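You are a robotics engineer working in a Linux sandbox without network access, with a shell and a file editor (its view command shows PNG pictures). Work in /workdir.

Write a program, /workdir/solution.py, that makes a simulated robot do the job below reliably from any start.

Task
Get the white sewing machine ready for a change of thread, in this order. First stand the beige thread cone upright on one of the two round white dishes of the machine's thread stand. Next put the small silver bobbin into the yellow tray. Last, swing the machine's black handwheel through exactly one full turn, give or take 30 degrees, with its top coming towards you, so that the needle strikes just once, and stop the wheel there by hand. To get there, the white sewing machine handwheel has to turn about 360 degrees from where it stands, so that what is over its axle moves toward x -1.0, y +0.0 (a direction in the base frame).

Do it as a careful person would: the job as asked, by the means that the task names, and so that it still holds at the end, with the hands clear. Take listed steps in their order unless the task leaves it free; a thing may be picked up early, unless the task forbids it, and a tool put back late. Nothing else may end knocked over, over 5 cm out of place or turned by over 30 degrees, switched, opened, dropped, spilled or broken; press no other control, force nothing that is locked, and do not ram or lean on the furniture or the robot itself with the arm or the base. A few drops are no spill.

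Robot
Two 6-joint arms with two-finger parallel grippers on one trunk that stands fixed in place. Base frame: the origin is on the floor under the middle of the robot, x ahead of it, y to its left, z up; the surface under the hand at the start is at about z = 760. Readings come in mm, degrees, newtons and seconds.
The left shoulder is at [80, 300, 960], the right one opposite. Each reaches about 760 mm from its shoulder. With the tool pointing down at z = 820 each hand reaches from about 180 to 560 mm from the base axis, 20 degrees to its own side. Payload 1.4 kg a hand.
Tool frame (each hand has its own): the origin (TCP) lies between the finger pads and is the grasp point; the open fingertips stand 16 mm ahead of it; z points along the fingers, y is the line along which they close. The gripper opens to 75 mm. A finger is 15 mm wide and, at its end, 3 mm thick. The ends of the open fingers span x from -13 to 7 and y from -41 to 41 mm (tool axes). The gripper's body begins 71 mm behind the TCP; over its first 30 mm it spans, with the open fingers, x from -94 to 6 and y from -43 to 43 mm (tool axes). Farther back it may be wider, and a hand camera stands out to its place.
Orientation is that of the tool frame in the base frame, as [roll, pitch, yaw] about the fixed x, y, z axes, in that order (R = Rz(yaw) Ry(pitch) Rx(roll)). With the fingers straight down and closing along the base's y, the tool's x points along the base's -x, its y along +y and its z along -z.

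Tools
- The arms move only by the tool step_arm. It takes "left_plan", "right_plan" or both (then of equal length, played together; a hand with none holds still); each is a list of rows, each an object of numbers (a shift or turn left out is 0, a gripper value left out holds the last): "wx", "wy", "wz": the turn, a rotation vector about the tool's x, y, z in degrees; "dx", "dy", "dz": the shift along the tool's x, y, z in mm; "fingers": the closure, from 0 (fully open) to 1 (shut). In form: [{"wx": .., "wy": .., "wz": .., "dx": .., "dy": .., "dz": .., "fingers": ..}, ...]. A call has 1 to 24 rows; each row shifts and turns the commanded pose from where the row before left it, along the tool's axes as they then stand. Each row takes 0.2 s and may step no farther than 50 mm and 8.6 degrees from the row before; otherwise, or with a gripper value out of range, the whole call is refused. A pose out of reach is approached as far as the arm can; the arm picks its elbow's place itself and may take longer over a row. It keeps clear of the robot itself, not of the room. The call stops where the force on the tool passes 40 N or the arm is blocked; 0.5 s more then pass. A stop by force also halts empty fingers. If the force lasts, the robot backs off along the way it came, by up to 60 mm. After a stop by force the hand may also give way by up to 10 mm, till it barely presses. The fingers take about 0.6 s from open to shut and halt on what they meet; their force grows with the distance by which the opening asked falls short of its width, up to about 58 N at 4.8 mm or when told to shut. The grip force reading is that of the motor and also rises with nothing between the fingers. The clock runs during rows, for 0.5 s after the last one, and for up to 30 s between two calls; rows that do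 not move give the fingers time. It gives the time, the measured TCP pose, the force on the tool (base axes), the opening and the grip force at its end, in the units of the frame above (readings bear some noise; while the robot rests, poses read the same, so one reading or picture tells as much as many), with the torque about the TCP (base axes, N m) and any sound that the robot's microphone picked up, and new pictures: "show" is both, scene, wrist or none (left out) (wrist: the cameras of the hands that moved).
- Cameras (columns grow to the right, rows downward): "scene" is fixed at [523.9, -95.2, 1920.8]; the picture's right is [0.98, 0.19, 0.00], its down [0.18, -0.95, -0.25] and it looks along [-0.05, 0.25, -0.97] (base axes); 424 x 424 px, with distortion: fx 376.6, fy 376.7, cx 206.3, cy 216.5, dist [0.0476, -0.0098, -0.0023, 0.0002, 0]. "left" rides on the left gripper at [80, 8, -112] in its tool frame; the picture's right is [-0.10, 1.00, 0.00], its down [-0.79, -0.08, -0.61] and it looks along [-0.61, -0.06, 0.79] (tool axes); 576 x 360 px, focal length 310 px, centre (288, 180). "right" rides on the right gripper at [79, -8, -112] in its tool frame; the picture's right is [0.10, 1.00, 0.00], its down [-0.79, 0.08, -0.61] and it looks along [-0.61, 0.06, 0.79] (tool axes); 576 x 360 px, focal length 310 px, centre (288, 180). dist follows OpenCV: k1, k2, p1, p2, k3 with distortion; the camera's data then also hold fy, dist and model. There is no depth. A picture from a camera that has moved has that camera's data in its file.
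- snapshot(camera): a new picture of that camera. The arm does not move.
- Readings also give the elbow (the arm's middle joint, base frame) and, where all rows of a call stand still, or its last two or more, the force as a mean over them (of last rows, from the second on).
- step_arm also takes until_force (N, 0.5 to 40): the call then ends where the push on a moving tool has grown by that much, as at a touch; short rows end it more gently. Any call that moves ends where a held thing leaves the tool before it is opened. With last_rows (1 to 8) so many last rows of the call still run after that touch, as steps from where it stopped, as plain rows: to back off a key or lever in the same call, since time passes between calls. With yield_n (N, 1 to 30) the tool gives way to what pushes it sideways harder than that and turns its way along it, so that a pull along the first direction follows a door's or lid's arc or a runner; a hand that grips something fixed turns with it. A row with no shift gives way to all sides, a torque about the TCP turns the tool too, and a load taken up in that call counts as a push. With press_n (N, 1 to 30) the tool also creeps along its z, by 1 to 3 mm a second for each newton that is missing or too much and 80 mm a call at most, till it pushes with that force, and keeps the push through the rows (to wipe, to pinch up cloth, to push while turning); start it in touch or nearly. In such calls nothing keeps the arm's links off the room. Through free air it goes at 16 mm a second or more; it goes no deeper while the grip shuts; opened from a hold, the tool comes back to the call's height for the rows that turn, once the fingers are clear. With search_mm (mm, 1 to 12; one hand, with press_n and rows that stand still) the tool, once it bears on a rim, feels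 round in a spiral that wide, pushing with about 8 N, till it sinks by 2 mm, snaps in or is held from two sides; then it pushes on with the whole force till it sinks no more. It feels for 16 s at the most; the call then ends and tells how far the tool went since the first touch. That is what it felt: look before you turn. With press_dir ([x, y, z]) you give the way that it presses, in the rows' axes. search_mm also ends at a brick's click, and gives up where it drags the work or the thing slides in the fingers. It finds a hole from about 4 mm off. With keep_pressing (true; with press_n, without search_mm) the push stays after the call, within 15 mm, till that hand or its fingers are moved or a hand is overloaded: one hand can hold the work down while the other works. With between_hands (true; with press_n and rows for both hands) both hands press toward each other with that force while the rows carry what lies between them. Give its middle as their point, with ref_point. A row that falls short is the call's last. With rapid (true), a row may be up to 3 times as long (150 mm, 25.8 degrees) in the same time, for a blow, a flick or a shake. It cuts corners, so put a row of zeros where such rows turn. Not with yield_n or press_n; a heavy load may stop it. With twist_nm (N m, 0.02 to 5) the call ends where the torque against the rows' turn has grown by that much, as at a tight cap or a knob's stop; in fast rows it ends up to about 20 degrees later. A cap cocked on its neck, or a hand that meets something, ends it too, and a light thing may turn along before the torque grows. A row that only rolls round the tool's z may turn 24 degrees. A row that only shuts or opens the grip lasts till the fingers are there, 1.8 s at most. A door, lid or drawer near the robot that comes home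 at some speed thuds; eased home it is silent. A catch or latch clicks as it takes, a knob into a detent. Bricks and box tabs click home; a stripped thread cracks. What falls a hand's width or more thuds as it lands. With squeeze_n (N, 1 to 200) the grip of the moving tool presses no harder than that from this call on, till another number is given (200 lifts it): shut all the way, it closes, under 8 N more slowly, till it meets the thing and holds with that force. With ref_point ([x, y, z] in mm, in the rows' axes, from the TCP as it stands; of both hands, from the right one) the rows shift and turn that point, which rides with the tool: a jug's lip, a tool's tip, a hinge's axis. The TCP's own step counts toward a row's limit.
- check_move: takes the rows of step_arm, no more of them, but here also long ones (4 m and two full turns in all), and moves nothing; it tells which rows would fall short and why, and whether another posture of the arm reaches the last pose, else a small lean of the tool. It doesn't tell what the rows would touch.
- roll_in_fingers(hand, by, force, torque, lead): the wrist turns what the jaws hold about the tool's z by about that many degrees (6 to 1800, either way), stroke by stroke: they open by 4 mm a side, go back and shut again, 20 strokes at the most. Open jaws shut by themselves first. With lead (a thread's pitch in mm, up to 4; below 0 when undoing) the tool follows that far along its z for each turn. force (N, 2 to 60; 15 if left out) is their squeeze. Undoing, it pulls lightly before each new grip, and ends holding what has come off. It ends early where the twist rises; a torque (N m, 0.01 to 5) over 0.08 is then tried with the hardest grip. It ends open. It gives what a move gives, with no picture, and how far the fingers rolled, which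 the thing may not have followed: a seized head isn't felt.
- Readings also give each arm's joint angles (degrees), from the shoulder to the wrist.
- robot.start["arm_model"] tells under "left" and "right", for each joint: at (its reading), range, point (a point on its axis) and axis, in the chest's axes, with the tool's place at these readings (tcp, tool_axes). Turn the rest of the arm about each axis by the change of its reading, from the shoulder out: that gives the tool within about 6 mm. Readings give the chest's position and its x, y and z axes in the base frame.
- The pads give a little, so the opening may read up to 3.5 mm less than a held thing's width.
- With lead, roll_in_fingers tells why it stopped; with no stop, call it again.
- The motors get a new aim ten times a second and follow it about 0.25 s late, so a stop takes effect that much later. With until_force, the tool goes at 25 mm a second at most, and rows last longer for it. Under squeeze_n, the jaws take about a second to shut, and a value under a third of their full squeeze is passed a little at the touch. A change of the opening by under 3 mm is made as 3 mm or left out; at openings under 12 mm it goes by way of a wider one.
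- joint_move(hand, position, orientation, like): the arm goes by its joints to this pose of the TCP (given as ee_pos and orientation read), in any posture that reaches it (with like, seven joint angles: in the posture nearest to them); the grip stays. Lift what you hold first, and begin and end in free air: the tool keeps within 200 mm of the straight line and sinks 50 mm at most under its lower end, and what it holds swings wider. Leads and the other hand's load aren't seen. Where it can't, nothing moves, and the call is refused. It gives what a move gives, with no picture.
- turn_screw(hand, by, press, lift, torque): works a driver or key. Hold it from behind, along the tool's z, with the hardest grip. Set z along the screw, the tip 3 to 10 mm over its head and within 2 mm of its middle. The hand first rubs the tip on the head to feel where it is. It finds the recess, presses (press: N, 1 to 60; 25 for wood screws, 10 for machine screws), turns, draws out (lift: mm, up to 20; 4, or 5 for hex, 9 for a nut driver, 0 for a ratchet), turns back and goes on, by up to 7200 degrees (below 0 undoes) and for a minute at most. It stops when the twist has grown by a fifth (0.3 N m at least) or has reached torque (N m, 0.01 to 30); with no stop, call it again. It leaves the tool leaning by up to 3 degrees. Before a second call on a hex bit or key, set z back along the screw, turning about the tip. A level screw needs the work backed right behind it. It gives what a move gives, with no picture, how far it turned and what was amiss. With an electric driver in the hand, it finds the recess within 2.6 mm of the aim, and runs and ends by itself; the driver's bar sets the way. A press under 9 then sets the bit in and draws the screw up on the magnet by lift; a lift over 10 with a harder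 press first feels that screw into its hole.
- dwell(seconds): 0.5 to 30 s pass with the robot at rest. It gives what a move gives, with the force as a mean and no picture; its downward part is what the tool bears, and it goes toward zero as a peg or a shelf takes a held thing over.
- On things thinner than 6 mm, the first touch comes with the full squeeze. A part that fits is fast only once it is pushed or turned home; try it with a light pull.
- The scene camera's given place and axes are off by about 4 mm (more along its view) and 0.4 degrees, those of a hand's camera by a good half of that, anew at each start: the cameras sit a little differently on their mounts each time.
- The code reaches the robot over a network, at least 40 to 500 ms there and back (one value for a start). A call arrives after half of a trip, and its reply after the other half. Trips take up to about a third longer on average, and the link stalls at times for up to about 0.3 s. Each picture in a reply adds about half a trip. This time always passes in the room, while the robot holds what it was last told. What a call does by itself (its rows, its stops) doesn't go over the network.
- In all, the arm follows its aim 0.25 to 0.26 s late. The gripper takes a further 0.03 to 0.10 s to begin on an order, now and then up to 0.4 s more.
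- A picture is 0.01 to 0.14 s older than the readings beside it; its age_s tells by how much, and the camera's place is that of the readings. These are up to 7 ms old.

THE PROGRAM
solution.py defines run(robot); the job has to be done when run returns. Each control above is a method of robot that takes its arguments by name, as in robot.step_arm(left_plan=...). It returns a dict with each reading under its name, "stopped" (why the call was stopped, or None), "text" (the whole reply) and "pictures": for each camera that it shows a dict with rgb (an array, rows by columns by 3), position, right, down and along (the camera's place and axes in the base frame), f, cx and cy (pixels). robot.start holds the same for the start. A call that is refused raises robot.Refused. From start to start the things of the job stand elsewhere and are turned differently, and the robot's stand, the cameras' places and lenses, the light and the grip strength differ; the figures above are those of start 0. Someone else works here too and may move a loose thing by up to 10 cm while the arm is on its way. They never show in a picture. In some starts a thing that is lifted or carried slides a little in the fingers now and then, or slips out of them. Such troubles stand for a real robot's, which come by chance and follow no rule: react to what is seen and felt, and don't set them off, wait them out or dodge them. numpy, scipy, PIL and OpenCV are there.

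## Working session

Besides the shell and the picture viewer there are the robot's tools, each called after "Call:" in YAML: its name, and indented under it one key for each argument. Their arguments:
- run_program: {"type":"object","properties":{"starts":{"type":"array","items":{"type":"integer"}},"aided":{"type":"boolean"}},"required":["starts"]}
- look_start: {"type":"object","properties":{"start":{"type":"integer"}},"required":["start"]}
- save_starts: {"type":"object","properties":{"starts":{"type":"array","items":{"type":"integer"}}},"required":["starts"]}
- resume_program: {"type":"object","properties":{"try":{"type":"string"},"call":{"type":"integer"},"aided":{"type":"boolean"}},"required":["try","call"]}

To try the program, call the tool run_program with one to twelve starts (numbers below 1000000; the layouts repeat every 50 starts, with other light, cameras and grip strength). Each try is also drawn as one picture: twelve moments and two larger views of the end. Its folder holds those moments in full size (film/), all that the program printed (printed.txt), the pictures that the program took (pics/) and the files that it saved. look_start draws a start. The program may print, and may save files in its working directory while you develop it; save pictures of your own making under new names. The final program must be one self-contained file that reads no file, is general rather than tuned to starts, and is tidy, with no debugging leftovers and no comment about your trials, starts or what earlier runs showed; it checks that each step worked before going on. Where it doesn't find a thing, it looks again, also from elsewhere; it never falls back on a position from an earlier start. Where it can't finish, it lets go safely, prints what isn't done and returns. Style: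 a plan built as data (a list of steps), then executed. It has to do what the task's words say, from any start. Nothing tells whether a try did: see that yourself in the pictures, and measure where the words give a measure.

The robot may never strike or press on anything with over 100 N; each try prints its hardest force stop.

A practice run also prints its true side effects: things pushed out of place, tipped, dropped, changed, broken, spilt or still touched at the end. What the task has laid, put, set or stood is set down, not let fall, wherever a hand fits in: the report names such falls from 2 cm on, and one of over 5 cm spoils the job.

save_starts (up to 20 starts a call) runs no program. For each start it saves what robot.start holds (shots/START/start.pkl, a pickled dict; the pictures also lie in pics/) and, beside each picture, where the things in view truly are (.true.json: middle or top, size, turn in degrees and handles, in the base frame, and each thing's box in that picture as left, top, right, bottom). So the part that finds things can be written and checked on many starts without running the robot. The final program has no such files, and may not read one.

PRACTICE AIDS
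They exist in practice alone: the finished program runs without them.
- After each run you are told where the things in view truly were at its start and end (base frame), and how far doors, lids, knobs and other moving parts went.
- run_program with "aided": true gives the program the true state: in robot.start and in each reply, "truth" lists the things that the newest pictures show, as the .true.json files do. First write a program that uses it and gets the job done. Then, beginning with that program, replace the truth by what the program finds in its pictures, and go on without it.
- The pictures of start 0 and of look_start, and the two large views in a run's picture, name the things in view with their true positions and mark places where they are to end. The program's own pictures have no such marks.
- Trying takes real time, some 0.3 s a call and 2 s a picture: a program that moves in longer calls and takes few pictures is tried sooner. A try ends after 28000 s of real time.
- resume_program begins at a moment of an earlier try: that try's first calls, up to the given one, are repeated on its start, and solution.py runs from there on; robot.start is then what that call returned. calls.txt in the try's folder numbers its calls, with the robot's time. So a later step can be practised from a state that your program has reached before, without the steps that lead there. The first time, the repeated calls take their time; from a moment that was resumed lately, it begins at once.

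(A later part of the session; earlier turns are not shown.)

```bash
cd /workdir; ls; wc -l src/*; cat src/a_arm.py src/f_motion.py
```

```text
dev
pics
runs
shots
solution.py
src
start0
  194 src/a_arm.py
   60 src/b_shapes.py
  240 src/c_vision.py
  253 src/d_find.py
  110 src/e_room.py
  163 src/f_motion.py
  173 src/g_job.py
  190 src/h_cone.py
  129 src/i_bobbin.py
  101 src/j_wheel.py
   69 src/k_run.py
 1682 total
"""Ready the sewing machine for a change of thread: cone on a dish, bobbin in the tray, one turn of the wheel."""
from collections import Counter, namedtuple
from functools import cached_property

import cv2
import numpy as np
from scipy import ndimage, spatial, special
from scipy.spatial.transform import Rotation

HANDS = ("left", "right")
UP = np.array([0.0, 0.0, 1.0])


class Trouble(Exception):
    """A step did not go as planned."""


# ---------------------------------------------------------------- frames (4 x 4 matrices; mm and degrees)

def turn(axis, degrees):
    """Rotation about coordinate axis 0, 1 or 2; an array of angles gives a stack of frames."""
    angle = np.radians(degrees)
    i, j = (axis + 1) % 3, (axis + 2) % 3
    frame = np.tile(np.eye(4), np.shape(angle) + (1, 1))
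    frame[..., i, i] = frame[..., j, j] = np.cos(angle)
    frame[..., j, i] = np.sin(angle)
    frame[..., i, j] = -np.sin(angle)
    return frame


def shift(offset):
    offset = np.asarray(offset, float)
    frame = np.tile(np.eye(4), offset.shape[:-1] + (1, 1))
    frame[..., :3, 3] = offset
    return frame


def twist(rotvec):
    rotvec = np.asarray(rotvec, float)
    frame = np.tile(np.eye(4), rotvec.shape[:-1] + (1, 1))
    frame[..., :3, :3] = Rotation.from_rotvec(np.radians(rotvec)).as_matrix()
    return frame


def rotvec_of(frame):
    return Rotation.from_matrix(frame[..., :3, :3]).as_rotvec(degrees=True)


def apply(frame, points):
    """Points (n x 3) given in a frame, or in each of a stack of frames, as seen from outside."""
    return np.asarray(points, float) @ np.swapaxes(frame[..., :3, :3], -1, -2) + frame[..., None, :3, 3]


def wrap(degrees):
    return (degrees + 180.0) % 360.0 - 180.0


def heading(vector):
    return np.degrees(np.arctan2(vector[..., 1], vector[..., 0]))


def length(vectors):
    return np.linalg.norm(vectors, axis=-1)


def combinations(*ranges):
    """Every combination of the given values, as one array for each range."""
    return [axis.ravel() for axis in np.meshgrid(*ranges, indexing="ij")]


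def blend(start, end, shares):
    """Poses on the straight way between two poses."""
    shares = np.asarray(shares, float)[:, None]
    poses = start @ twist(shares * rotvec_of(inverse(start) @ end))
    poses[:, :3, 3] = start[:3, 3] + shares * (end[:3, 3] - start[:3, 3])
    return poses


inverse = np.linalg.inv


# ---------------------------------------------------------------- the arms

ARM_BASE = {"left": (60.0, 300.0, 960.0), "right": (60.0, -300.0, 960.0)}
JOINT_SIGNS = {"left": np.array([-1, 1, 1, 1, -1, -1]), "right": np.ones(6)}
JOINT_ZEROS = np.array([0, 0, 90, 0, 90, 0])
JOINT_LIMITS = np.array([[-148, -88, 2, -88, 2, -118], [173, 118, 175, 88, 178, 118]])
JOINT_STIFFNESS = np.array([80.0, 80.0, 80.0, 10.0, 10.0, 10.0])  # N m per radian
SHOULDER, UPPER_ARM, FOREARM, WRIST, FLANGE = 20.0, 264.0, (245.0, 0.0, 60.0), 74.0, (166.3, 0.0, -44.0)
FINGERTIP = 16.0
WIDEST = 75.0


def aim(azimuth, dip, roll=0.0):
    """Tool orientation whose fingers point along the azimuth and dip below the horizontal."""
    return turn(2, azimuth) @ turn(1, dip) @ turn(0, roll) @ turn(1, 90.0)


def backed(pose, back, up, nod=0.0):
    """The tool's pose drawn back on the level, raised, and dipped farther."""
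    ahead = pose[..., :3, 2] * (1, 1, 0)
    return shift(up * UP - back * ahead / np.maximum(length(ahead)[..., None], 1e-6)) @ pose @ turn(1, nod)


def link_frames(hand, joints):
    """Frames of the upper arm, forearm, wrist, hand mount and tool."""
    angles = JOINT_SIGNS[hand] * (np.asarray(joints, float) - JOINT_ZEROS)
    upper = shift(ARM_BASE[hand]) @ turn(2, angles[..., 0]) @ shift([SHOULDER, 0, 0]) @ turn(1, angles[..., 1])
    fore = upper @ shift([0, 0, UPPER_ARM]) @ turn(1, angles[..., 2])
    wrist = fore @ shift(FOREARM) @ turn(1, angles[..., 3])
    mount = wrist @ shift([WRIST, 0, 0]) @ turn(2, -angles[..., 4])
    tool = mount @ turn(0, angles[..., 5]) @ shift(FLANGE) @ turn(1, 90.0)
    return upper, fore, wrist, mount, tool


def tool_pose(hand, joints):
    return link_frames(hand, joints)[-1]


def solve_joints(hand, poses):
    """Joint angles for tool poses; not-a-number where the arm is too short."""
    flange = poses @ turn(1, -90.0)
    centre = (flange @ shift(-np.array(FLANGE)))[..., :3, 3] - ARM_BASE[hand]
    swing = heading(centre)
    local = turn(2, -swing) @ flange
    dip = np.degrees(np.arctan2(-local[..., 2, 0], local[..., 0, 0]))
    yaw = -np.degrees(np.arcsin(np.clip(local[..., 1, 0], -1, 1)))
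    rest = turn(2, yaw) @ turn(1, -dip) @ local
    roll = np.degrees(np.arctan2(rest[..., 2, 1], rest[..., 1, 1]))
    out = length(centre[..., :2]) - SHOULDER - WRIST * np.cos(np.radians(dip))
    up = centre[..., 2] + WRIST * np.sin(np.radians(dip))
    span = np.hypot(out, up)
    cosine = (UPPER_ARM ** 2 + span ** 2 - length(FOREARM) ** 2) / (2 * UPPER_ARM * span)
    lean = np.pi / 2 - np.arctan2(up, out) - np.arccos(np.where(np.abs(cosine) < 1, cosine, np.nan))
    slope = np.arctan2(up - UPPER_ARM * np.cos(lean), out - UPPER_ARM * np.sin(lean))
    fore = np.degrees(np.arctan2(FOREARM[2], FOREARM[0]) - slope)
    angles = np.stack([swing, np.degrees(lean), fore - np.degrees(lean), dip - fore, yaw, roll], axis=-1)
    return JOINT_SIGNS[hand] * angles + JOINT_ZEROS


def joint_room(joints):
    """Degrees to the nearest joint limit or to a stretched elbow; negative where out of reach."""
    room = np.minimum(joints - JOINT_LIMITS[0], JOINT_LIMITS[1] - joints)
    room[..., 2] -= 18.0
    return np.nan_to_num(room.min(axis=-1), nan=-99.0)


def spring(hand, joints, force):
    """How far past their angles the springy joints must be told to go, for the fingertips to push with `force`."""
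    probes = joints[..., None, :] + np.vstack([np.zeros(6), 0.01 * np.eye(6)])
    tips = apply(tool_pose(hand, probes), [(0, 0, FINGERTIP)])[..., 0, :]
    levers = (tips[..., 1:, :] - tips[..., :1, :]) / 1000.0 / np.radians(0.01)
    return np.degrees((levers @ force[..., None])[..., 0] / JOINT_STIFFNESS)


def chain(start, end, count):
    """Balls (x, y, z, radius) in a row."""
    return np.linspace(start, end, count)


def finger_balls(opening):
    balls = []
    for side in (-1, 1):
        pad = side * opening / 2
        balls += [chain((-3, pad + side * 2, 9, 7), (-8, pad + side * 7, -22, 12), 4),
                  chain((-8, pad + side * 11, -40, 15), (-8, pad + side * 16, -60, 18), 2),
                  chain((-24, pad + side * 8, -36, 14), (-56, pad + side * 12, -64, 18), 3)]
    return np.vstack(balls)


HAND_BALLS = np.vstack([[(x, y, -88, 22) for x in (-14, -44, -74) for y in (-28, 0, 28)],
                        [(-44, 0, -120, 36)], chain((5, 0, -135, 12), (55, 0, -128, 12), 4), [(88, -9, -118, 23), (88, 9, -118, 23)]])
LINK_BALLS = (np.vstack([chain((0, 0, 0, 44), (0, 0, 200, 44), 6), [(0, 0, UPPER_ARM, 62)]]),
              np.vstack([[(35, 0, 45, 62)], chain((80, 0, 60, 40), (245, 0, 60, 40), 6)]),
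              np.array([(35, 0, 25, 38), (74, 0, 45, 38), (74, 0, 65, 38)]),
              np.array([(-12, 0, 0, 40), (18, 0, 0, 38)]))
SHOULDER_BALLS = 4
BALLS_BEFORE_FINGERS = len(np.vstack(LINK_BALLS + (HAND_BALLS,)))


def gripper_shapes(opening):
    """The fingers and the gripper's body as convex shapes in the tool's frame."""
    finger = np.array([(2, 0, 16), (-6, 0, 16), (2, 3, 16), (-6, 3, 16), (6, 0, -50), (-60, 0, -55), (6, 22, -55),
                       (-30, 32, -62), (6, 26, -66), (6, 0, -66)]) + (0, opening / 2, 0)
    body = np.column_stack(combinations((-94, 8), (-52, 52), (-101, -68)))
    return finger, finger * (1, -1, 1), body


def arm_balls(hand, joints, opening, load=None):
    """Centres and radii of balls that cover an arm; `load` holds more balls in the tool's frame."""
    tool = [HAND_BALLS, finger_balls(opening)] + ([] if load is None else [load])
    groups = LINK_BALLS + (np.vstack(tool),)
    centres = [apply(frame, balls[:, :3]) for frame, balls in zip(link_frames(hand, joints), groups)]
    return np.concatenate(centres, axis=-2), np.concatenate([balls[:, 3] for balls in groups])


# ---------------------------------------------------------------- moving the arms

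PARKED = np.array([0.0, -15.0, 105.0, 78.0, 90.0, 0.0])


class Arm:
    """One arm. Its joints are springy: it is told its `target` angles, plus a `trim`, plus what its `push` takes."""

    def __init__(self, rig, hand):
        self.rig, self.hand = rig, hand
        self.load = None    # balls round what the hand carries
        self.refuge = None  # the pose in free air from which it went to work
        self.restart()

    def restart(self):
        self.command, self.target, self.trim, self.push = self.pose, self.joints, np.zeros(6), np.zeros(3)

    def reading(self, name):
        return self.rig.readings[f"{self.hand}_{name}"]

    @property
    def joints(self):
        return np.array(self.reading("joint angles"))[[0, 1, 3, 4, 5, 6]]

    @property
    def pose(self):
        roll, pitch, yaw = self.reading("orientation")
        return shift(self.reading("ee_pos")) @ turn(2, yaw) @ turn(1, pitch) @ turn(0, roll)

    @property
    def opening(self):
        return self.reading("opening")

    @property
    def aimed(self):
        return tool_pose(self.hand, self.target)

    def step(self, rows, **options):
        reply = self.rig.call("step_arm", **{f"{self.hand}_plan": rows}, **options)
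        if reply["stopped"] or "out of reach" in reply["text"]:
            self.restart()
            raise Trouble(reply["stopped"] or f"the {self.hand} arm fell short")

    def play(self, commands, pace):
        """Go through commanded joint angles in rows of about `pace` mm, starting and ending softly."""
        commands = np.clip(commands, JOINT_LIMITS[0] + (1, 1, 16, 1, 1, 1), JOINT_LIMITS[1] - 1)
        commands = np.vstack([solve_joints(self.hand, self.command), commands])
        commands = commands[np.isfinite(commands).all(axis=1)]
        poses = np.concatenate([self.command[None], tool_pose(self.hand, commands)])
        hops = inverse(poses[:-1]) @ poses[1:]
        run = np.cumsum(np.maximum(length(hops[:, :3, 3]), 6.0 * length(rotvec_of(hops))) + 1e-6)
        shares = np.linspace(0, 1, int(1.3 * run[-1] / pace) + 2)[1:]
        marks = run[-1] * (shares + np.sin(np.pi * shares / 2) ** 2) / 2
        poses = tool_pose(self.hand, np.column_stack([np.interp(marks, run, column) for column in commands.T]))
        for first in range(0, len(poses), 24):
            batch = poses[first:first + 24]
            hops = inverse(np.concatenate([self.command[None], batch[:-1]])) @ batch
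            self.step([dict(zip(("dx", "dy", "dz", "wx", "wy", "wz"), map(float, row)))
                       for row in np.hstack([hops[:, :3, 3], rotvec_of(hops)])])
            self.command = batch[-1]

    def follow(self, path, pace, push=None):
        """Go along a path of joint angles while the push changes evenly, or as given for each point."""
        if not (joint_room(path) > -8).all():
            raise Trouble(f"the {self.hand} arm cannot reach")
        pushes = push if np.ndim(push) == 2 else np.linspace(self.push, self.push if push is None else push, len(path))
        self.target, self.push = path[-1], pushes[-1]
        self.play(path + self.trim + spring(self.hand, path, pushes), pace)

    def travel(self, pose):
        """Go to a pose by a way that keeps clear of everything."""
        goal = solve_joints(self.hand, pose)
        if joint_room(goal) < -4:
            raise Trouble(f"the {self.hand} arm cannot reach")
        path = self.rig.room_now().route(self.hand, self.target, goal, self.opening, self.load)
        self.trim, self.refuge = np.zeros(6), None
        self.follow(path, 34.0)
        self.refuge = pose

    def slide(self, pose, pace=12.0, push=None):
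        """Go to a pose in a straight line."""
        self.follow(solve_joints(self.hand, blend(self.aimed, pose, np.linspace(0, 1, 12))), pace, push)

    def settle(self, tolerance=2.0):
        """Make up for friction and sag till the tool is where it is meant to be."""
        for _ in range(4):
            miss = inverse(self.aimed) @ self.pose
            if length(miss[:3, 3]) < tolerance and length(rotvec_of(miss)) < 2.0:
                return
            self.trim = np.clip(self.trim + 0.8 * (self.target - self.joints), -5.0, 5.0)
            self.follow(self.target[None], 8.0)

    def lower_to_touch(self, depth):
        """Lower the tool bit by bit till it is held up; tells whether it was, within the depth."""
        heights = [self.pose[2, 3]]
        for _ in range(int(depth / 6) + 3):
            self.slide(shift(-6 * UP) @ self.aimed)
            heights.append(self.pose[2, 3])
            if len(heights) > 3 and heights[-3] - heights[-1] < 3 and heights[-1] > self.aimed[2, 3] + 9:
                return True
        return False

    def rest(self, push=(0.0, 0.0, 0.0)):
        """Aim at where the tool is, so that it bears nothing and does not spring away on letting go."""
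        self.trim, self.push = np.zeros(6), np.array(push, float)
        self.follow(self.joints[None], 10.0)

    def fingers(self, opening, squeeze=200.0):
        self.step([{"fingers": float(np.clip(1.0 - opening / WIDEST, 0, 1))}], squeeze_n=squeeze)

    def rise(self, height):
        """Lift the tool straight toward a height, as far as there is reach and room."""
        if self.aimed[2, 3] < height:
            poses = blend(self.aimed, backed(self.aimed, 0.0, height - self.aimed[2, 3]), np.linspace(0, 1, 12))
            ease = self.rig.room_now().ease(self.hand, poses[:, None], self.opening, ignoring=("cone",))
            self.slide(poses[np.cumprod(ease >= min(ease[0], 0.3)).sum() - 1], 25.0)

    def park(self):
        """Fold the arm up where it hides least of the table from the scene camera."""
        view = self.rig.overview
        options = PARKED - np.outer((10, 35, 60, 85), np.eye(6)[0])
        pixels = view.project(table_spots(self.rig.machine, 30.0))
        hidden = [sample(view.ball_mask(*arm_balls(self.hand, joints, WIDEST)).astype(np.float32), pixels).sum()
                  for joints in options]
        best = options[np.argmin(hidden + 2.0 * np.arange(len(options)))]
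        if np.abs(best - self.target).max() > 1:
            self.travel(tool_pose(self.hand, best))


class Rig:
    """The robot: its arms, its cameras, its newest readings and the room round it."""

    def __init__(self, robot):
        self.robot, self.readings = robot, robot.start
        self.arms = {hand: Arm(self, hand) for hand in HANDS}
        self.camera_fixes = {camera: np.eye(4) for camera in ("scene", *HANDS)}
        self.machine = self.room = self.overview = None

    def call(self, control, **arguments):
        try:
            reply = getattr(self.robot, control)(**arguments)
        except self.robot.Refused as refusal:
            raise Trouble(f"the robot refused: {refusal}") from refusal
        self.readings = {**self.readings, **reply}
        return reply

    def room_now(self):
        for hand, arm in self.arms.items():
            self.room.put_balls(hand, *np.array_split(np.column_stack(arm_balls(hand, arm.joints, arm.opening)), 8))
        return self.room

    def look(self, camera):
        """A new picture in which whatever the robot itself hides is marked as covered."""
        view = View(self.call("snapshot", camera=camera)["pictures"][camera])
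        view.pose = view.pose @ self.camera_fixes[camera]
        for hand, arm in self.arms.items():
            if hand == camera:
                view.covered |= view.shape_mask([apply(arm.pose, shape) for shape in gripper_shapes(arm.opening)], 8)
            else:
                view.covered |= view.ball_mask(*arm_balls(hand, arm.joints, arm.opening))
        return view
```

```bash
cd /workdir; cat src/j_wheel.py src/k_run.py
```

```text
# ---------------------------------------------------------------- the handwheel
# The shut fingertips press on the wheel's face, a quarter turn from its white mark, and take it round like a crank.

FULL_TURN, CLOSE_ENOUGH = 360.0, 16.0
CRANK_RADIUS, CRANK_LEAD, CRANK_PRESS = 37.0, -90.0, 13.0
NAIL = np.array([-9.0, 0.0, FINGERTIP])  # the point of the fingertips that meets the wheel


def crank_poses(wheel, slant, angles, gap, radius=CRANK_RADIUS):
    return wheel @ shift(spoke(np.asarray(angles, float), radius) - (0, gap, 0)) @ slant @ shift(-NAIL)


def nail_angle(arm, wheel):
    x, _, z = apply(inverse(wheel) @ arm.pose, [NAIL])[0]
    return np.degrees(np.arctan2(-x, z))


def choose_crank(job, wheel):
    """The hand, and its orientation in the wheel's frame, that go round most easily with reach to spare."""
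    azimuths, dips = combinations(np.arange(45.0, 116.0, 5.0), np.arange(0.0, 31.0, 5.0))
    slants = aim(azimuths, dips)
    poses = np.stack([crank_poses(wheel, slants, angle, gap, radius) for angle in range(0, 360, 45)
                      for gap, radius in ((-12.0, CRANK_RADIUS + 15), (60.0, CRANK_RADIUS))], axis=1)
    options = []
    for hand in HANDS:
        ease = job.rig.room_now().ease(hand, poses, 0.0, touching=("wheel", "machine"))
        scores = np.minimum(ease, 0.8) - 0.006 * np.abs(azimuths - 80) - 0.01 * np.abs(dips - 15)
        options.append((scores.max(), hand, np.argmax(scores)))
    score, hand, best = max(options)
    job.note("crank", score=score, which=hand, az=azimuths[best], dip=dips[best])  # DEV
    if score < -0.5:
        raise Trouble("neither arm reaches the wheel")
    return hand, slants[best]


def read_wheel(job, wheel, reach):
    """Look at the wheel and add up how far its mark has come. Gives the wheel's frame and whether the mark showed."""
    view = job.rig.look(job.arm.hand)
    seen = sight_wheel(view, wheel, reach)
    mark = None if seen is None else find_mark(view, seen)
    if mark is not None:
        if job.mark is not None:
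            job.turned += wrap(mark - job.mark - job.unseen / 2) + job.unseen / 2
        job.mark, job.unseen = mark, 0.0
    nail = apply(inverse(wheel if seen is None else seen) @ job.arm.pose, [NAIL])[0]  # DEV
    job.note("wheel", wheel=wheel, seen=seen, mark=mark, turned=job.turned, unseen=job.unseen, true=[x["now"] for x in job.rig.readings.get("truth", []) if "handwheel" in x["name"]], nail=[np.hypot(nail[0], nail[2]), np.degrees(np.arctan2(-nail[0], nail[2])) % 360, nail[1]])  # DEV
    return wheel if seen is None else seen, mark is not None


def face_wheel(job, wheel, slant):
    """Hold the hand before the wheel where its camera sees the mark, and give the wheel's frame."""
    for angle, gap in ((90.0, 70.0), (180.0, 70.0), (270.0, 70.0), (90.0, 40.0), (0.0, 90.0)):
        job.arm.travel(crank_poses(wheel, slant, angle, gap))
        job.arm.settle(4.0)
        wheel, marked = read_wheel(job, wheel, 36.0)
        if marked:
            return wheel
    raise Trouble("the wheel's mark does not show")


def crank(job, wheel, slant):
    """Take the wheel round to the end of its turn, stroke by stroke, hold it still there and lift off."""
    arm, angle, way = job.arm, job.mark + CRANK_LEAD, np.sign(FULL_TURN - job.turned)
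    arm.slide(crank_poses(wheel, slant, angle, 20.0), 20.0)
    arm.settle()
    wheel = read_wheel(job, wheel, 12.0)[0]
    arm.slide(crank_poses(wheel, slant, angle, 2.0))
    arm.slide(crank_poses(wheel, slant, angle, 0.0), push=CRANK_PRESS * wheel[:3, 1])
    press = CRANK_PRESS
    for _ in range(30):
        wheel, marked = read_wheel(job, wheel, 9.0)
        left, before = way * (FULL_TURN - job.turned - job.unseen), nail_angle(arm, wheel)
        if left < 6:
            break
        if marked:
            press = CRANK_PRESS + 12.0 * float(ramp(abs(wrap(before - job.mark - CRANK_LEAD)), 15.0, 60.0))
        angles = angle + way * np.clip(0.6 * left, 5.0, 30.0) * np.linspace(0, 1, 7)[1:]
        pushes = (press * np.array([0, 1, 0]) + spoke(angles + 90, 2.0 * way)) @ wheel[:3, :3].T
        try:
            arm.follow(solve_joints(arm.hand, crank_poses(wheel, slant, angles, 0.0)), 6.0, pushes)
        finally:
            angle, job.unseen = angles[-1], job.unseen + wrap(nail_angle(arm, wheel) - before)
    arm.rest(press * wheel[:3, 1])
    arm.slide(arm.aimed, push=np.zeros(3))
    arm.slide(shift(-30 * wheel[:3, 1]) @ arm.aimed)


def turn_wheel(job):
    wheel = job.rig.machine @ shift(WHEEL_FACE)
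    hand, slant = choose_crank(job, wheel)
    job.use(hand).fingers(0.0, 15.0)
    wheel = face_wheel(job, wheel, slant)
    if not wheel_has_turned(job):
        crank(job, wheel, slant)
        face_wheel(job, wheel, slant)


def wheel_has_turned(job):
    return job.unseen == 0 and abs(job.turned - FULL_TURN) < CLOSE_ENOUGH


# ---------------------------------------------------------------- the plan

Step = namedtuple("Step", "name actions is_done tries")

PLAN = [Step("find the sewing machine", (locate_machine,), lambda job: job.rig.room is not None, 3),
        Step("pick up the thread cone", (take_cone,), lambda job: job.held == "cone" or cone_stands_on_dish(job), 8),
        Step("stand the cone on a dish", (stand_cone, survey), cone_stands_on_dish, 7),
        Step("pick up the bobbin", (take_bobbin,), lambda job: job.held == "bobbin" or job.bobbin_laid, 10),
        Step("lay the bobbin in the tray", (lay_bobbin, survey), lambda job: job.bobbin_laid, 6),
        Step("turn the handwheel once", (turn_wheel, survey), wheel_has_turned, 6)]


def back_off(job):
    """After trouble, take the hand back into free air, with what it still holds, and look at the table again."""
    arm = job.arm
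    if arm is None:
        return
    arm.rest()
    if job.held:
        job.rig.call("dwell", seconds=1.5)
        if arm.opening < 6:
            job.give_up(None)
    elif 6 < arm.opening < 50:
        arm.fingers(WIDEST)
    if arm.refuge is not None:
        arm.slide(arm.refuge)
    if job.held != "cone":
        glance(job)
        survey(job)


def let_go(job):
    """Put what the hand still holds back where it was taken from."""
    if job.held:
        put_back(job, job.origin)


def attempt(job, name, *actions):
    try:
        for action in actions:
            action(job)
    except (Trouble, ValueError) as trouble:
        job.note("TROUBLE", name=name, what=str(trouble))  # DEV
        __import__("traceback").print_exc() if isinstance(trouble, ValueError) else None  # DEV
        print(f"{name}: {trouble}")
        return False
    return True


def steps_left(job):
    """The plan from its first step whose result does not hold."""
    return next((PLAN[number:] for number, step in enumerate(PLAN) if not step.is_done(job)), [])


def run(robot):
    job, tries = Job(robot), Counter()
    while left := steps_left(job):
        step = left[0]
        tries[step.name] += 1
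        if tries[step.name] > step.tries:
            break
        if not attempt(job, step.name, *step.actions):
            attempt(job, "back off", back_off)
    if job.rig.room is not None:
        attempt(job, "let go", let_go)
        attempt(job, "take the hands away", park_arms)
    print("Not done: " + "; ".join(step.name for step in left if not step.is_done(job)) if left else "Done.")
```

```bash
cd /workdir; cat src/g_job.py src/h_cone.py
```

```text
# ---------------------------------------------------------------- the job's state and the survey

THINGS = ("cone", "tray", "bobbin")
AZIMUTHS = np.arange(-180.0, 180.0, 10.0)
SEARCH_SPOTS = np.array([(x, y, TABLE_TOP) for x, y in ((-170, -170), (50, -170), (-190, 70), (-190, 270), (190, -20))])


class Job:
    """What is known about the things, and which arm is at work."""

    def __init__(self, robot):
        self.rig = Rig(robot)
        self.arm = None
        self.places = dict.fromkeys(THINGS)  # where each loose thing was last seen
        self.false_leads = []                # places at which the hand did not get the bobbin
        self.held = self.hold = None         # the thing in the hand, and its pose in the tool's frame
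        self.origin = None                   # the tool's pose when it took that thing
        self.drift = np.zeros(3)             # from where the scene camera sees a thing to where the hand finds it
        self.lean = np.eye(4)                # how an upright thing seems to lean to the hand at work
        self.cone_carried = self.bobbin_laid = False
        self.mark = None                     # the angle at which the wheel's mark was last seen
        self.turned = self.unseen = 0.0      # how far the mark had come by then, and the fingertips since

    def note(self, tag, **kw):  # DEV
        self.rig.robot.note(tag, hand=self.arm and self.arm.hand, fixes=dict(self.rig.camera_fixes), M=self.rig.machine, **kw)  # DEV

    def use(self, hand):
        """Put an arm to work and the other one out of the way."""
        for other in set(HANDS) - {hand}:
            self.rig.arms[other].park()
        self.arm = self.rig.arms[hand]
        return self.arm

    def record(self, thing, pose):
        """Note a thing's place, or with None that it is unknown, and keep the arms clear of it."""
        room = self.rig.room
        self.places[thing] = pose
        room.remove(thing)
        if thing == "cone" and pose is not None:
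            room.put_balls(thing, placed(pose, CONE_BALLS))
        elif thing == "cone" and self.held != thing:
            room.put_boxes(thing, self.rig.machine, CONE_ANYWHERE)
        elif pose is not None:
            room.put_boxes(thing, pose, TRAY_WALLS if thing == "tray" else BOBBIN_BOXES)

    def take_up(self, thing, hold):
        self.held, self.hold = thing, hold
        self.arm.load = placed(hold, CONE_BALLS) if thing == "cone" else None
        self.record(thing, None)

    def give_up(self, pose):
        """Note that the held thing has left the hand, and where it is if that is known."""
        thing, self.held, self.hold, self.arm.load = self.held, None, None, None
        self.record(thing, pose)

    def lose_track(self, thing):
        self.record(thing, None)
        return Trouble(f"the {thing} is not where it seemed to be")


def locate_machine(job):
    """Find the machine past the arms, then park them and place it afresh in the open view."""
    rig = job.rig
    for parked in (False, True):
        rig.camera_fixes["scene"], fix = np.eye(4), rig.camera_fixes["scene"]
        view = rig.look("scene")
        found = fit_machine(view, rig.machine) if parked else find_machine(view)
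        if found is not None:
            rig.machine, rig.room, fix = found[0], Room(found[0]), inverse(view.pose) @ found[1]
        elif not parked:
            for arm in rig.arms.values():
                arm.slide(backed(arm.aimed, 0.0, 50.0), 25.0)
            raise Trouble("it does not show")
        view.pose, rig.camera_fixes["scene"], rig.overview = view.pose @ fix, fix, view
        for thing in THINGS:
            job.record(thing, None)
        take_stock(job, view, THINGS)
        park_arms(job)


def best_bobbin(job, view):
    """The likeliest place of the bobbin; each false lead makes its own place less likely and the test stricter."""
    leads = [(likeness - 0.25 * sum(length(place - false) < 25 for false in job.false_leads), place)
             for likeness, place in find_bobbins(view, table_spots(job.rig.machine, 2.5), 5)]
    likeness, place = max(leads, key=lambda lead: lead[0], default=(0.0, None))
    job.note("bobbin leads", scores=[lead[0] for lead in leads], best=place)  # DEV
    return shift(place) if likeness > 0.34 + 0.04 * min(len(job.false_leads), 4) else None


def take_stock(job, view, things):
    """Note where a picture shows the named things."""
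    machine, seen = job.rig.machine, {}
    if "cone" in things and job.cone_carried:
        seen["cone"] = find_cone(view, np.vstack([patch(dish, 42, 6) for dish in apply(machine, DISHES)]))
    if "cone" in things and seen.get("cone") is None:
        seen["cone"] = find_cone(view, table_spots(machine, 6.0))
    cone = job.places["cone"] if seen.get("cone") is None else seen["cone"]
    view.covered |= view.shape_mask(machine_shapes(machine))
    view.covered |= view.shape_mask([apply(cone, part[0]) for part in CONE_PARTS if cone is not None], 1)
    if "tray" in things:
        seen["tray"] = find_tray(view, table_spots(machine, 7.0))
    if "bobbin" in things:
        seen["bobbin"] = best_bobbin(job, view)
    for thing, pose in seen.items():
        if pose is not None:
            job.record(thing, pose)
    job.note("stock", **seen)  # DEV


def glance(job):
    """Take stock with the scene camera, the arms where they are."""
    job.rig.overview = job.rig.look("scene")
    take_stock(job, job.rig.overview, ("tray",) if job.held else THINGS)


def park_arms(job):
    for arm in job.rig.arms.values():
        if job.places["cone"] is None and job.held != "cone":
            arm.rise(975.0)
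        arm.park()


def survey(job):
    park_arms(job)
    glance(job)


def locate(job, thing):
    """A thing's pose. If the scene camera has not shown it, the hands' cameras search the table."""
    rig = job.rig
    azimuths, dips = combinations(AZIMUTHS, (60.0, 75.0, 90.0))
    for spot in apply(rig.machine, SEARCH_SPOTS):
        if job.places[thing] is not None:
            break
        poses = shift(spot) @ aim(azimuths, dips) @ shift([50.0, 0.0, -250.0])
        inward = np.cos(np.radians(azimuths - heading(rig.machine[:3, 3] - spot)))
        options = []
        for hand in [job.arm.hand] if job.held else HANDS:
            scores = np.minimum(rig.room_now().ease(hand, poses[:, None], WIDEST), 0.7) + 0.003 * (dips - 90) + 0.05 * inward
            options.append((scores.max(), hand, np.argmax(scores)))
        score, hand, best = max(options)
        job.note("search", thing=thing, score=score, which=hand, az=azimuths[best], dip=dips[best])  # DEV
        if score > 0:
            arm = job.use(hand)
            arm.travel(poses[best])
            if not job.held:
                arm.fingers(WIDEST)
            take_stock(job, rig.look(hand), (thing,))
    if job.places[thing] is None:
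        raise Trouble(f"the {thing} shows nowhere")
    return job.places[thing]


def check_hold(job):
    if job.arm.opening < 6:
        raise Trouble(f"the {job.held} has slipped out of the fingers")


def set_down(job, pose, opening):
    """From just above a tool pose, lower the held thing till it is borne, and let go of it there."""
    arm = job.arm
    arm.slide(backed(pose, 0.0, 14.0))
    if not arm.lower_to_touch(45.0):
        raise Trouble(f"nothing bears the {job.held}")
    check_hold(job)
    arm.rest(-0.5 * UP)
    job.note("down", miss=arm.pose[:3, 3] - pose[:3, 3], opening=arm.opening)  # DEV
    place = arm.pose @ job.hold
    arm.fingers(0.0, 4.0)
    arm.fingers(opening)
    job.give_up(place)


# ---------------------------------------------------------------- the cone
# The hand takes it from the side, with the camera toward its foot, and carries it to the dish nearly level.

CONE_WEIGHT = 2.4
PLACE_STAGES = ((0.0, 35.0), (0.0, 0.0), (75.0, 15.0))  # (back, up) from the grip
Way = namedtuple("Way", "height azimuths dips stages")   # stages are (back, up, nod) in the cone's frame
STANDING = Way(108.0, AZIMUTHS, (10.0, 13.0, 16.0, 20.0), ((95.0, 35.0, 20.0), (45.0, 6.0, 4.0), (0.0, 0.0)))
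LYING = Way(85.0, (0.0,), (0.0, 5.0, 10.0, 15.0), ((85.0, 0.0), (45.0, 0.0), (0.0, 0.0)))


def is_upright(cone):
    return cone[2, 2] > 0.9


def side_grip(height, azimuth, dip):
    """The tool's pose in the cone's frame."""
    return shift(height * UP) @ aim(azimuth, dip) @ shift([0, 0, 2.0])


def staged(poses, stages):
    return np.stack([backed(poses, *stage) for stage in stages], axis=-3)


def best_placing(job, hand, hold, lean):
    """The easiest tool pose that stands the held cone on a dish, and its ease.

    At the end of the arm's reach the cone may be a little short of the middle and tipped back.
    """
    dish, azimuth, tip, short = combinations((0, 1), AZIMUTHS, (0.0, 3.0, 6.0, 9.0, 12.0), (0.0, 5.0, 10.0))
    level_hold = hold @ turn(2, heading(inverse(hold)[:3, 2]))
    feet = shift(apply(job.rig.machine, DISHES)[dish] + job.drift) @ turn(2, azimuth) @ shift(np.outer(short, (-1, 0, 0)))
    poses = feet @ lean @ turn(1, -tip) @ inverse(level_hold)
    ease = job.rig.room_now().ease(hand, staged(poses, PLACE_STAGES), WIDEST, ignoring=("cone",))
    sideways = np.abs(wrap(azimuth - heading(feet[:, :3, 3] - ARM_BASE[hand])))
    scores = np.minimum(ease, 0.7) - 0.025 * tip - 0.01 * short - 0.001 * sideways
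    return poses[np.argmax(scores)], scores.max()


def best_picking(job, hand, cone, way, dip, roll=0.0):
    """The easiest grip, in the cone's frame, on the cone at that pose, and its ease."""
    grips = side_grip(way.height, np.array(way.azimuths), dip) @ turn(2, roll)
    poses = cone @ staged(grips, way.stages)
    ease = job.rig.room_now().ease(hand, poses, WIDEST, touching=("table",), ignoring=("cone",))
    ease -= 0.001 * np.abs(wrap(heading(-poses[:, -1, :3, 0] + poses[:, -1, :3, 2]) - heading(cone[:3, 3] - ARM_BASE[hand])))
    return grips[np.argmax(ease)], ease.max()


def placing_eases(job, way):
    """For each hand and dip of the grip, how easily it would stand the cone on a dish."""
    return {(hand, dip): best_placing(job, hand, inverse(side_grip(way.height, 0.0, dip)), np.eye(4))[1]
            for hand in HANDS for dip in way.dips}


def best_carrying(job, cone, way, placings):
    """The score, hand and grip that best get the cone from that pose to a dish."""
    options = []
    for (hand, dip), placing in placings.items():
        if placing > -0.6:
            grip, picking = best_picking(job, hand, cone, way, dip)
            options.append((min(picking, placing + 0.2) + 0.2 * (picking + placing), hand, grip))
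    return max(options, key=lambda option: option[0], default=(-9.0, None, None))


def choose_cone_grip(job, cone, way):
    """A hand and a grip that reach a dish too; failing that, any with which the cone can be moved."""
    score, hand, grip = best_carrying(job, cone, way, placing_eases(job, way))
    job.note("cone grip", best=score, which=hand, up=cone[2, 2])  # DEV
    if score < 0:
        rolls = (0.0,) if way is STANDING else (0.0, 180.0)
        options = [(*best_picking(job, hand, cone, way, dip, roll), hand)
                   for hand in HANDS for dip in (-25.0, -10.0, 0.0, 10.0, 20.0, 30.0, 45.0) for roll in rolls]
        grip, score, hand = max(options, key=lambda option: option[1])
        job.note("cone regrip", best=score, which=hand, grip=rotvec_of(grip))  # DEV
    if score < -0.1:
        raise Trouble("neither arm reaches the cone")
    return hand, grip


def take_cone(job):
    rig, cone = job.rig, locate(job, "cone")
    way = STANDING if is_upright(cone) else LYING
    cone = shift(cone[:3, 3]) if way is STANDING else cone
    job.drift, job.lean = np.zeros(3), np.eye(4)
    hand, grip = choose_cone_grip(job, cone, way)
    arm = job.use(hand)
    arm.travel(cone @ backed(grip, *way.stages[0]))
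    arm.fingers(WIDEST)
    from_afar = find_cone(rig.look("scene"), table_spots(rig.machine, 6.0))
    for stage, leaning, tolerance in zip(way.stages, (2.0 if way is STANDING else 6.0, 4.0, 2.0), (45.0, 18.0, 14.0)):
        arm.slide(cone @ backed(grip, *stage))
        arm.settle(3.0)
        seen = sight_cone(rig.look(hand), cone, leaning)
        job.note("cone seen", leaning=leaning, cone=cone, seen=seen, lean=seen is not None and np.degrees(seen[:2, 2]))  # DEV
        if seen is None or length(apply(seen - cone, [way.height * UP])) > tolerance:
            raise job.lose_track("cone")
        cone = seen
    arm.slide(cone @ grip)
    arm.settle()
    arm.fingers(0.0, 30.0 if way is STANDING else 50.0)
    seen = sight_cone(rig.look(hand), cone, 2.0)
    job.note("cone gripped", cone=cone, seen=seen, opening=arm.opening)  # DEV
    if not 36 < arm.opening < 58:
        raise job.lose_track("cone")
    if from_afar is not None and length(apply(cone - from_afar, [70 * UP])) < 32:
        job.drift = apply(cone - from_afar, [70 * UP])[0] * (1, 1, 0)
    if way is STANDING:
        facing = turn(2, heading(grip[:3, 2]))
        job.lean = inverse(facing) @ shift(-cone[:3, 3]) @ cone @ facing
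    job.origin, job.cone_carried = arm.pose, True
    job.take_up("cone", inverse(arm.pose) @ (cone if seen is None else seen))
    arm.slide(arm.aimed, push=CONE_WEIGHT * UP)
    arm.slide(backed(arm.aimed, 8.0, 30.0 if way is STANDING else 60.0))
    arm.refuge = None
    arm.settle(5.0)
    check_cone_hold(job)


def check_cone_hold(job):
    """See that the cone is still in the fingers, and how it sits there. Tells how far its foot has shifted."""
    arm, before = job.arm, job.hold
    check_hold(job)
    view = job.rig.look(arm.hand)
    for leaning in (6.0, 20.0):
        seen = sight_cone(view, arm.pose @ before, leaning)
        job.note("cone held", cone=arm.pose @ before, seen=seen, opening=arm.opening, foot=seen is not None and (inverse(arm.pose) @ seen - before)[:3, 3], turn=seen is not None and rotvec_of(inverse(arm.pose) @ seen @ inverse(before)))  # DEV
        if seen is not None:
            job.take_up("cone", inverse(arm.pose) @ seen)
            break
    return length(job.hold[:3, 3] - before[:3, 3])


def move_cone_within_reach(job):
    """Put the cone back on the table, turned and placed so that it can be taken in a way that reaches a dish."""
    arm, rig, was = job.arm, job.rig, job.origin @ job.hold
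    way = STANDING if was[2, 2] > 0.7 else LYING
    spots = table_spots(rig.machine, 55.0)
    inner = apply(inverse(rig.machine), spots)
    spots = spots[(inner[:, 2] == TABLE_TOP) & (box_gaps(inner, (*TABLE, 0, 2000)) < -100)]
    attitudes = turn(2, AZIMUTHS[::2]) if way is STANDING else lying(AZIMUTHS[::2])
    cones = (shift(spots)[:, None] @ attitudes).reshape(-1, 4, 4)
    poses = cones @ inverse(job.hold @ turn(2, heading(inverse(job.hold)[:3, 2])))
    ease = rig.room_now().ease(arm.hand, staged(poses, ((0, 0), (0, 50))), WIDEST, arm.load, touching=("table",))
    placings, best = placing_eases(job, way), np.argsort(-ease)[:60]
    scores = [min(ease[k], best_carrying(job, shift(cones[k, :3, 3]) if way is STANDING else cones[k], way, placings)[0])
              for k in best]
    job.note("cone shift", score=max(scores), to=cones[best[np.argmax(scores)]])  # DEV
    if max(scores) < 0:
        raise Trouble("there is no place from which an arm gets the cone to a dish")
    put_back(job, poses[best[np.argmax(scores)]])


def put_back(job, pose):
    """Set the held thing down on the table with the tool at that pose, and take the hand away."""
    arm = job.arm
    arm.travel(backed(pose, 0.0, 50.0))
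    arm.settle(4.0)
    set_down(job, pose, WIDEST)
    arm.slide(backed(arm.pose @ shift([0, 0, -65.0]), 0.0, 20.0), push=np.zeros(3))
    arm.refuge = None


def stand_cone(job):
    arm = job.arm
    for _ in range(4):
        place, ease = best_placing(job, arm.hand, job.hold, job.lean)
        job.note("placing", place=place, ease=ease, tilt=np.degrees((place @ job.hold)[:2, 2]), drift=job.drift)  # DEV
        if ease < -0.6:
            return move_cone_within_reach(job)
        arm.push = CONE_WEIGHT * UP
        arm.travel(backed(place, *PLACE_STAGES[0]))
        arm.settle(4.0)
        if check_cone_hold(job) < 10:
            break
    set_down(job, place, WIDEST)
    arm.refuge = backed(arm.pose, *PLACE_STAGES[2])
    arm.slide(arm.refuge, push=np.zeros(3))
    seen = sight_cone(job.rig.look(arm.hand), job.places["cone"], 8.0)
    job.note("cone left", cone=job.places["cone"], seen=seen, lean=seen is not None and np.degrees(seen[:2, 2]))  # DEV
    if seen is None or not is_upright(seen):
        raise job.lose_track("cone")


def cone_stands_on_dish(job):
    cone = job.places["cone"]
    if cone is None or not is_upright(cone):
        return False
    misses = cone[:3, 3] - apply(job.rig.machine, DISHES)
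    return bool(np.any((length(misses[:, :2]) < 36) & (np.abs(misses[:, 2]) < 40)))
```

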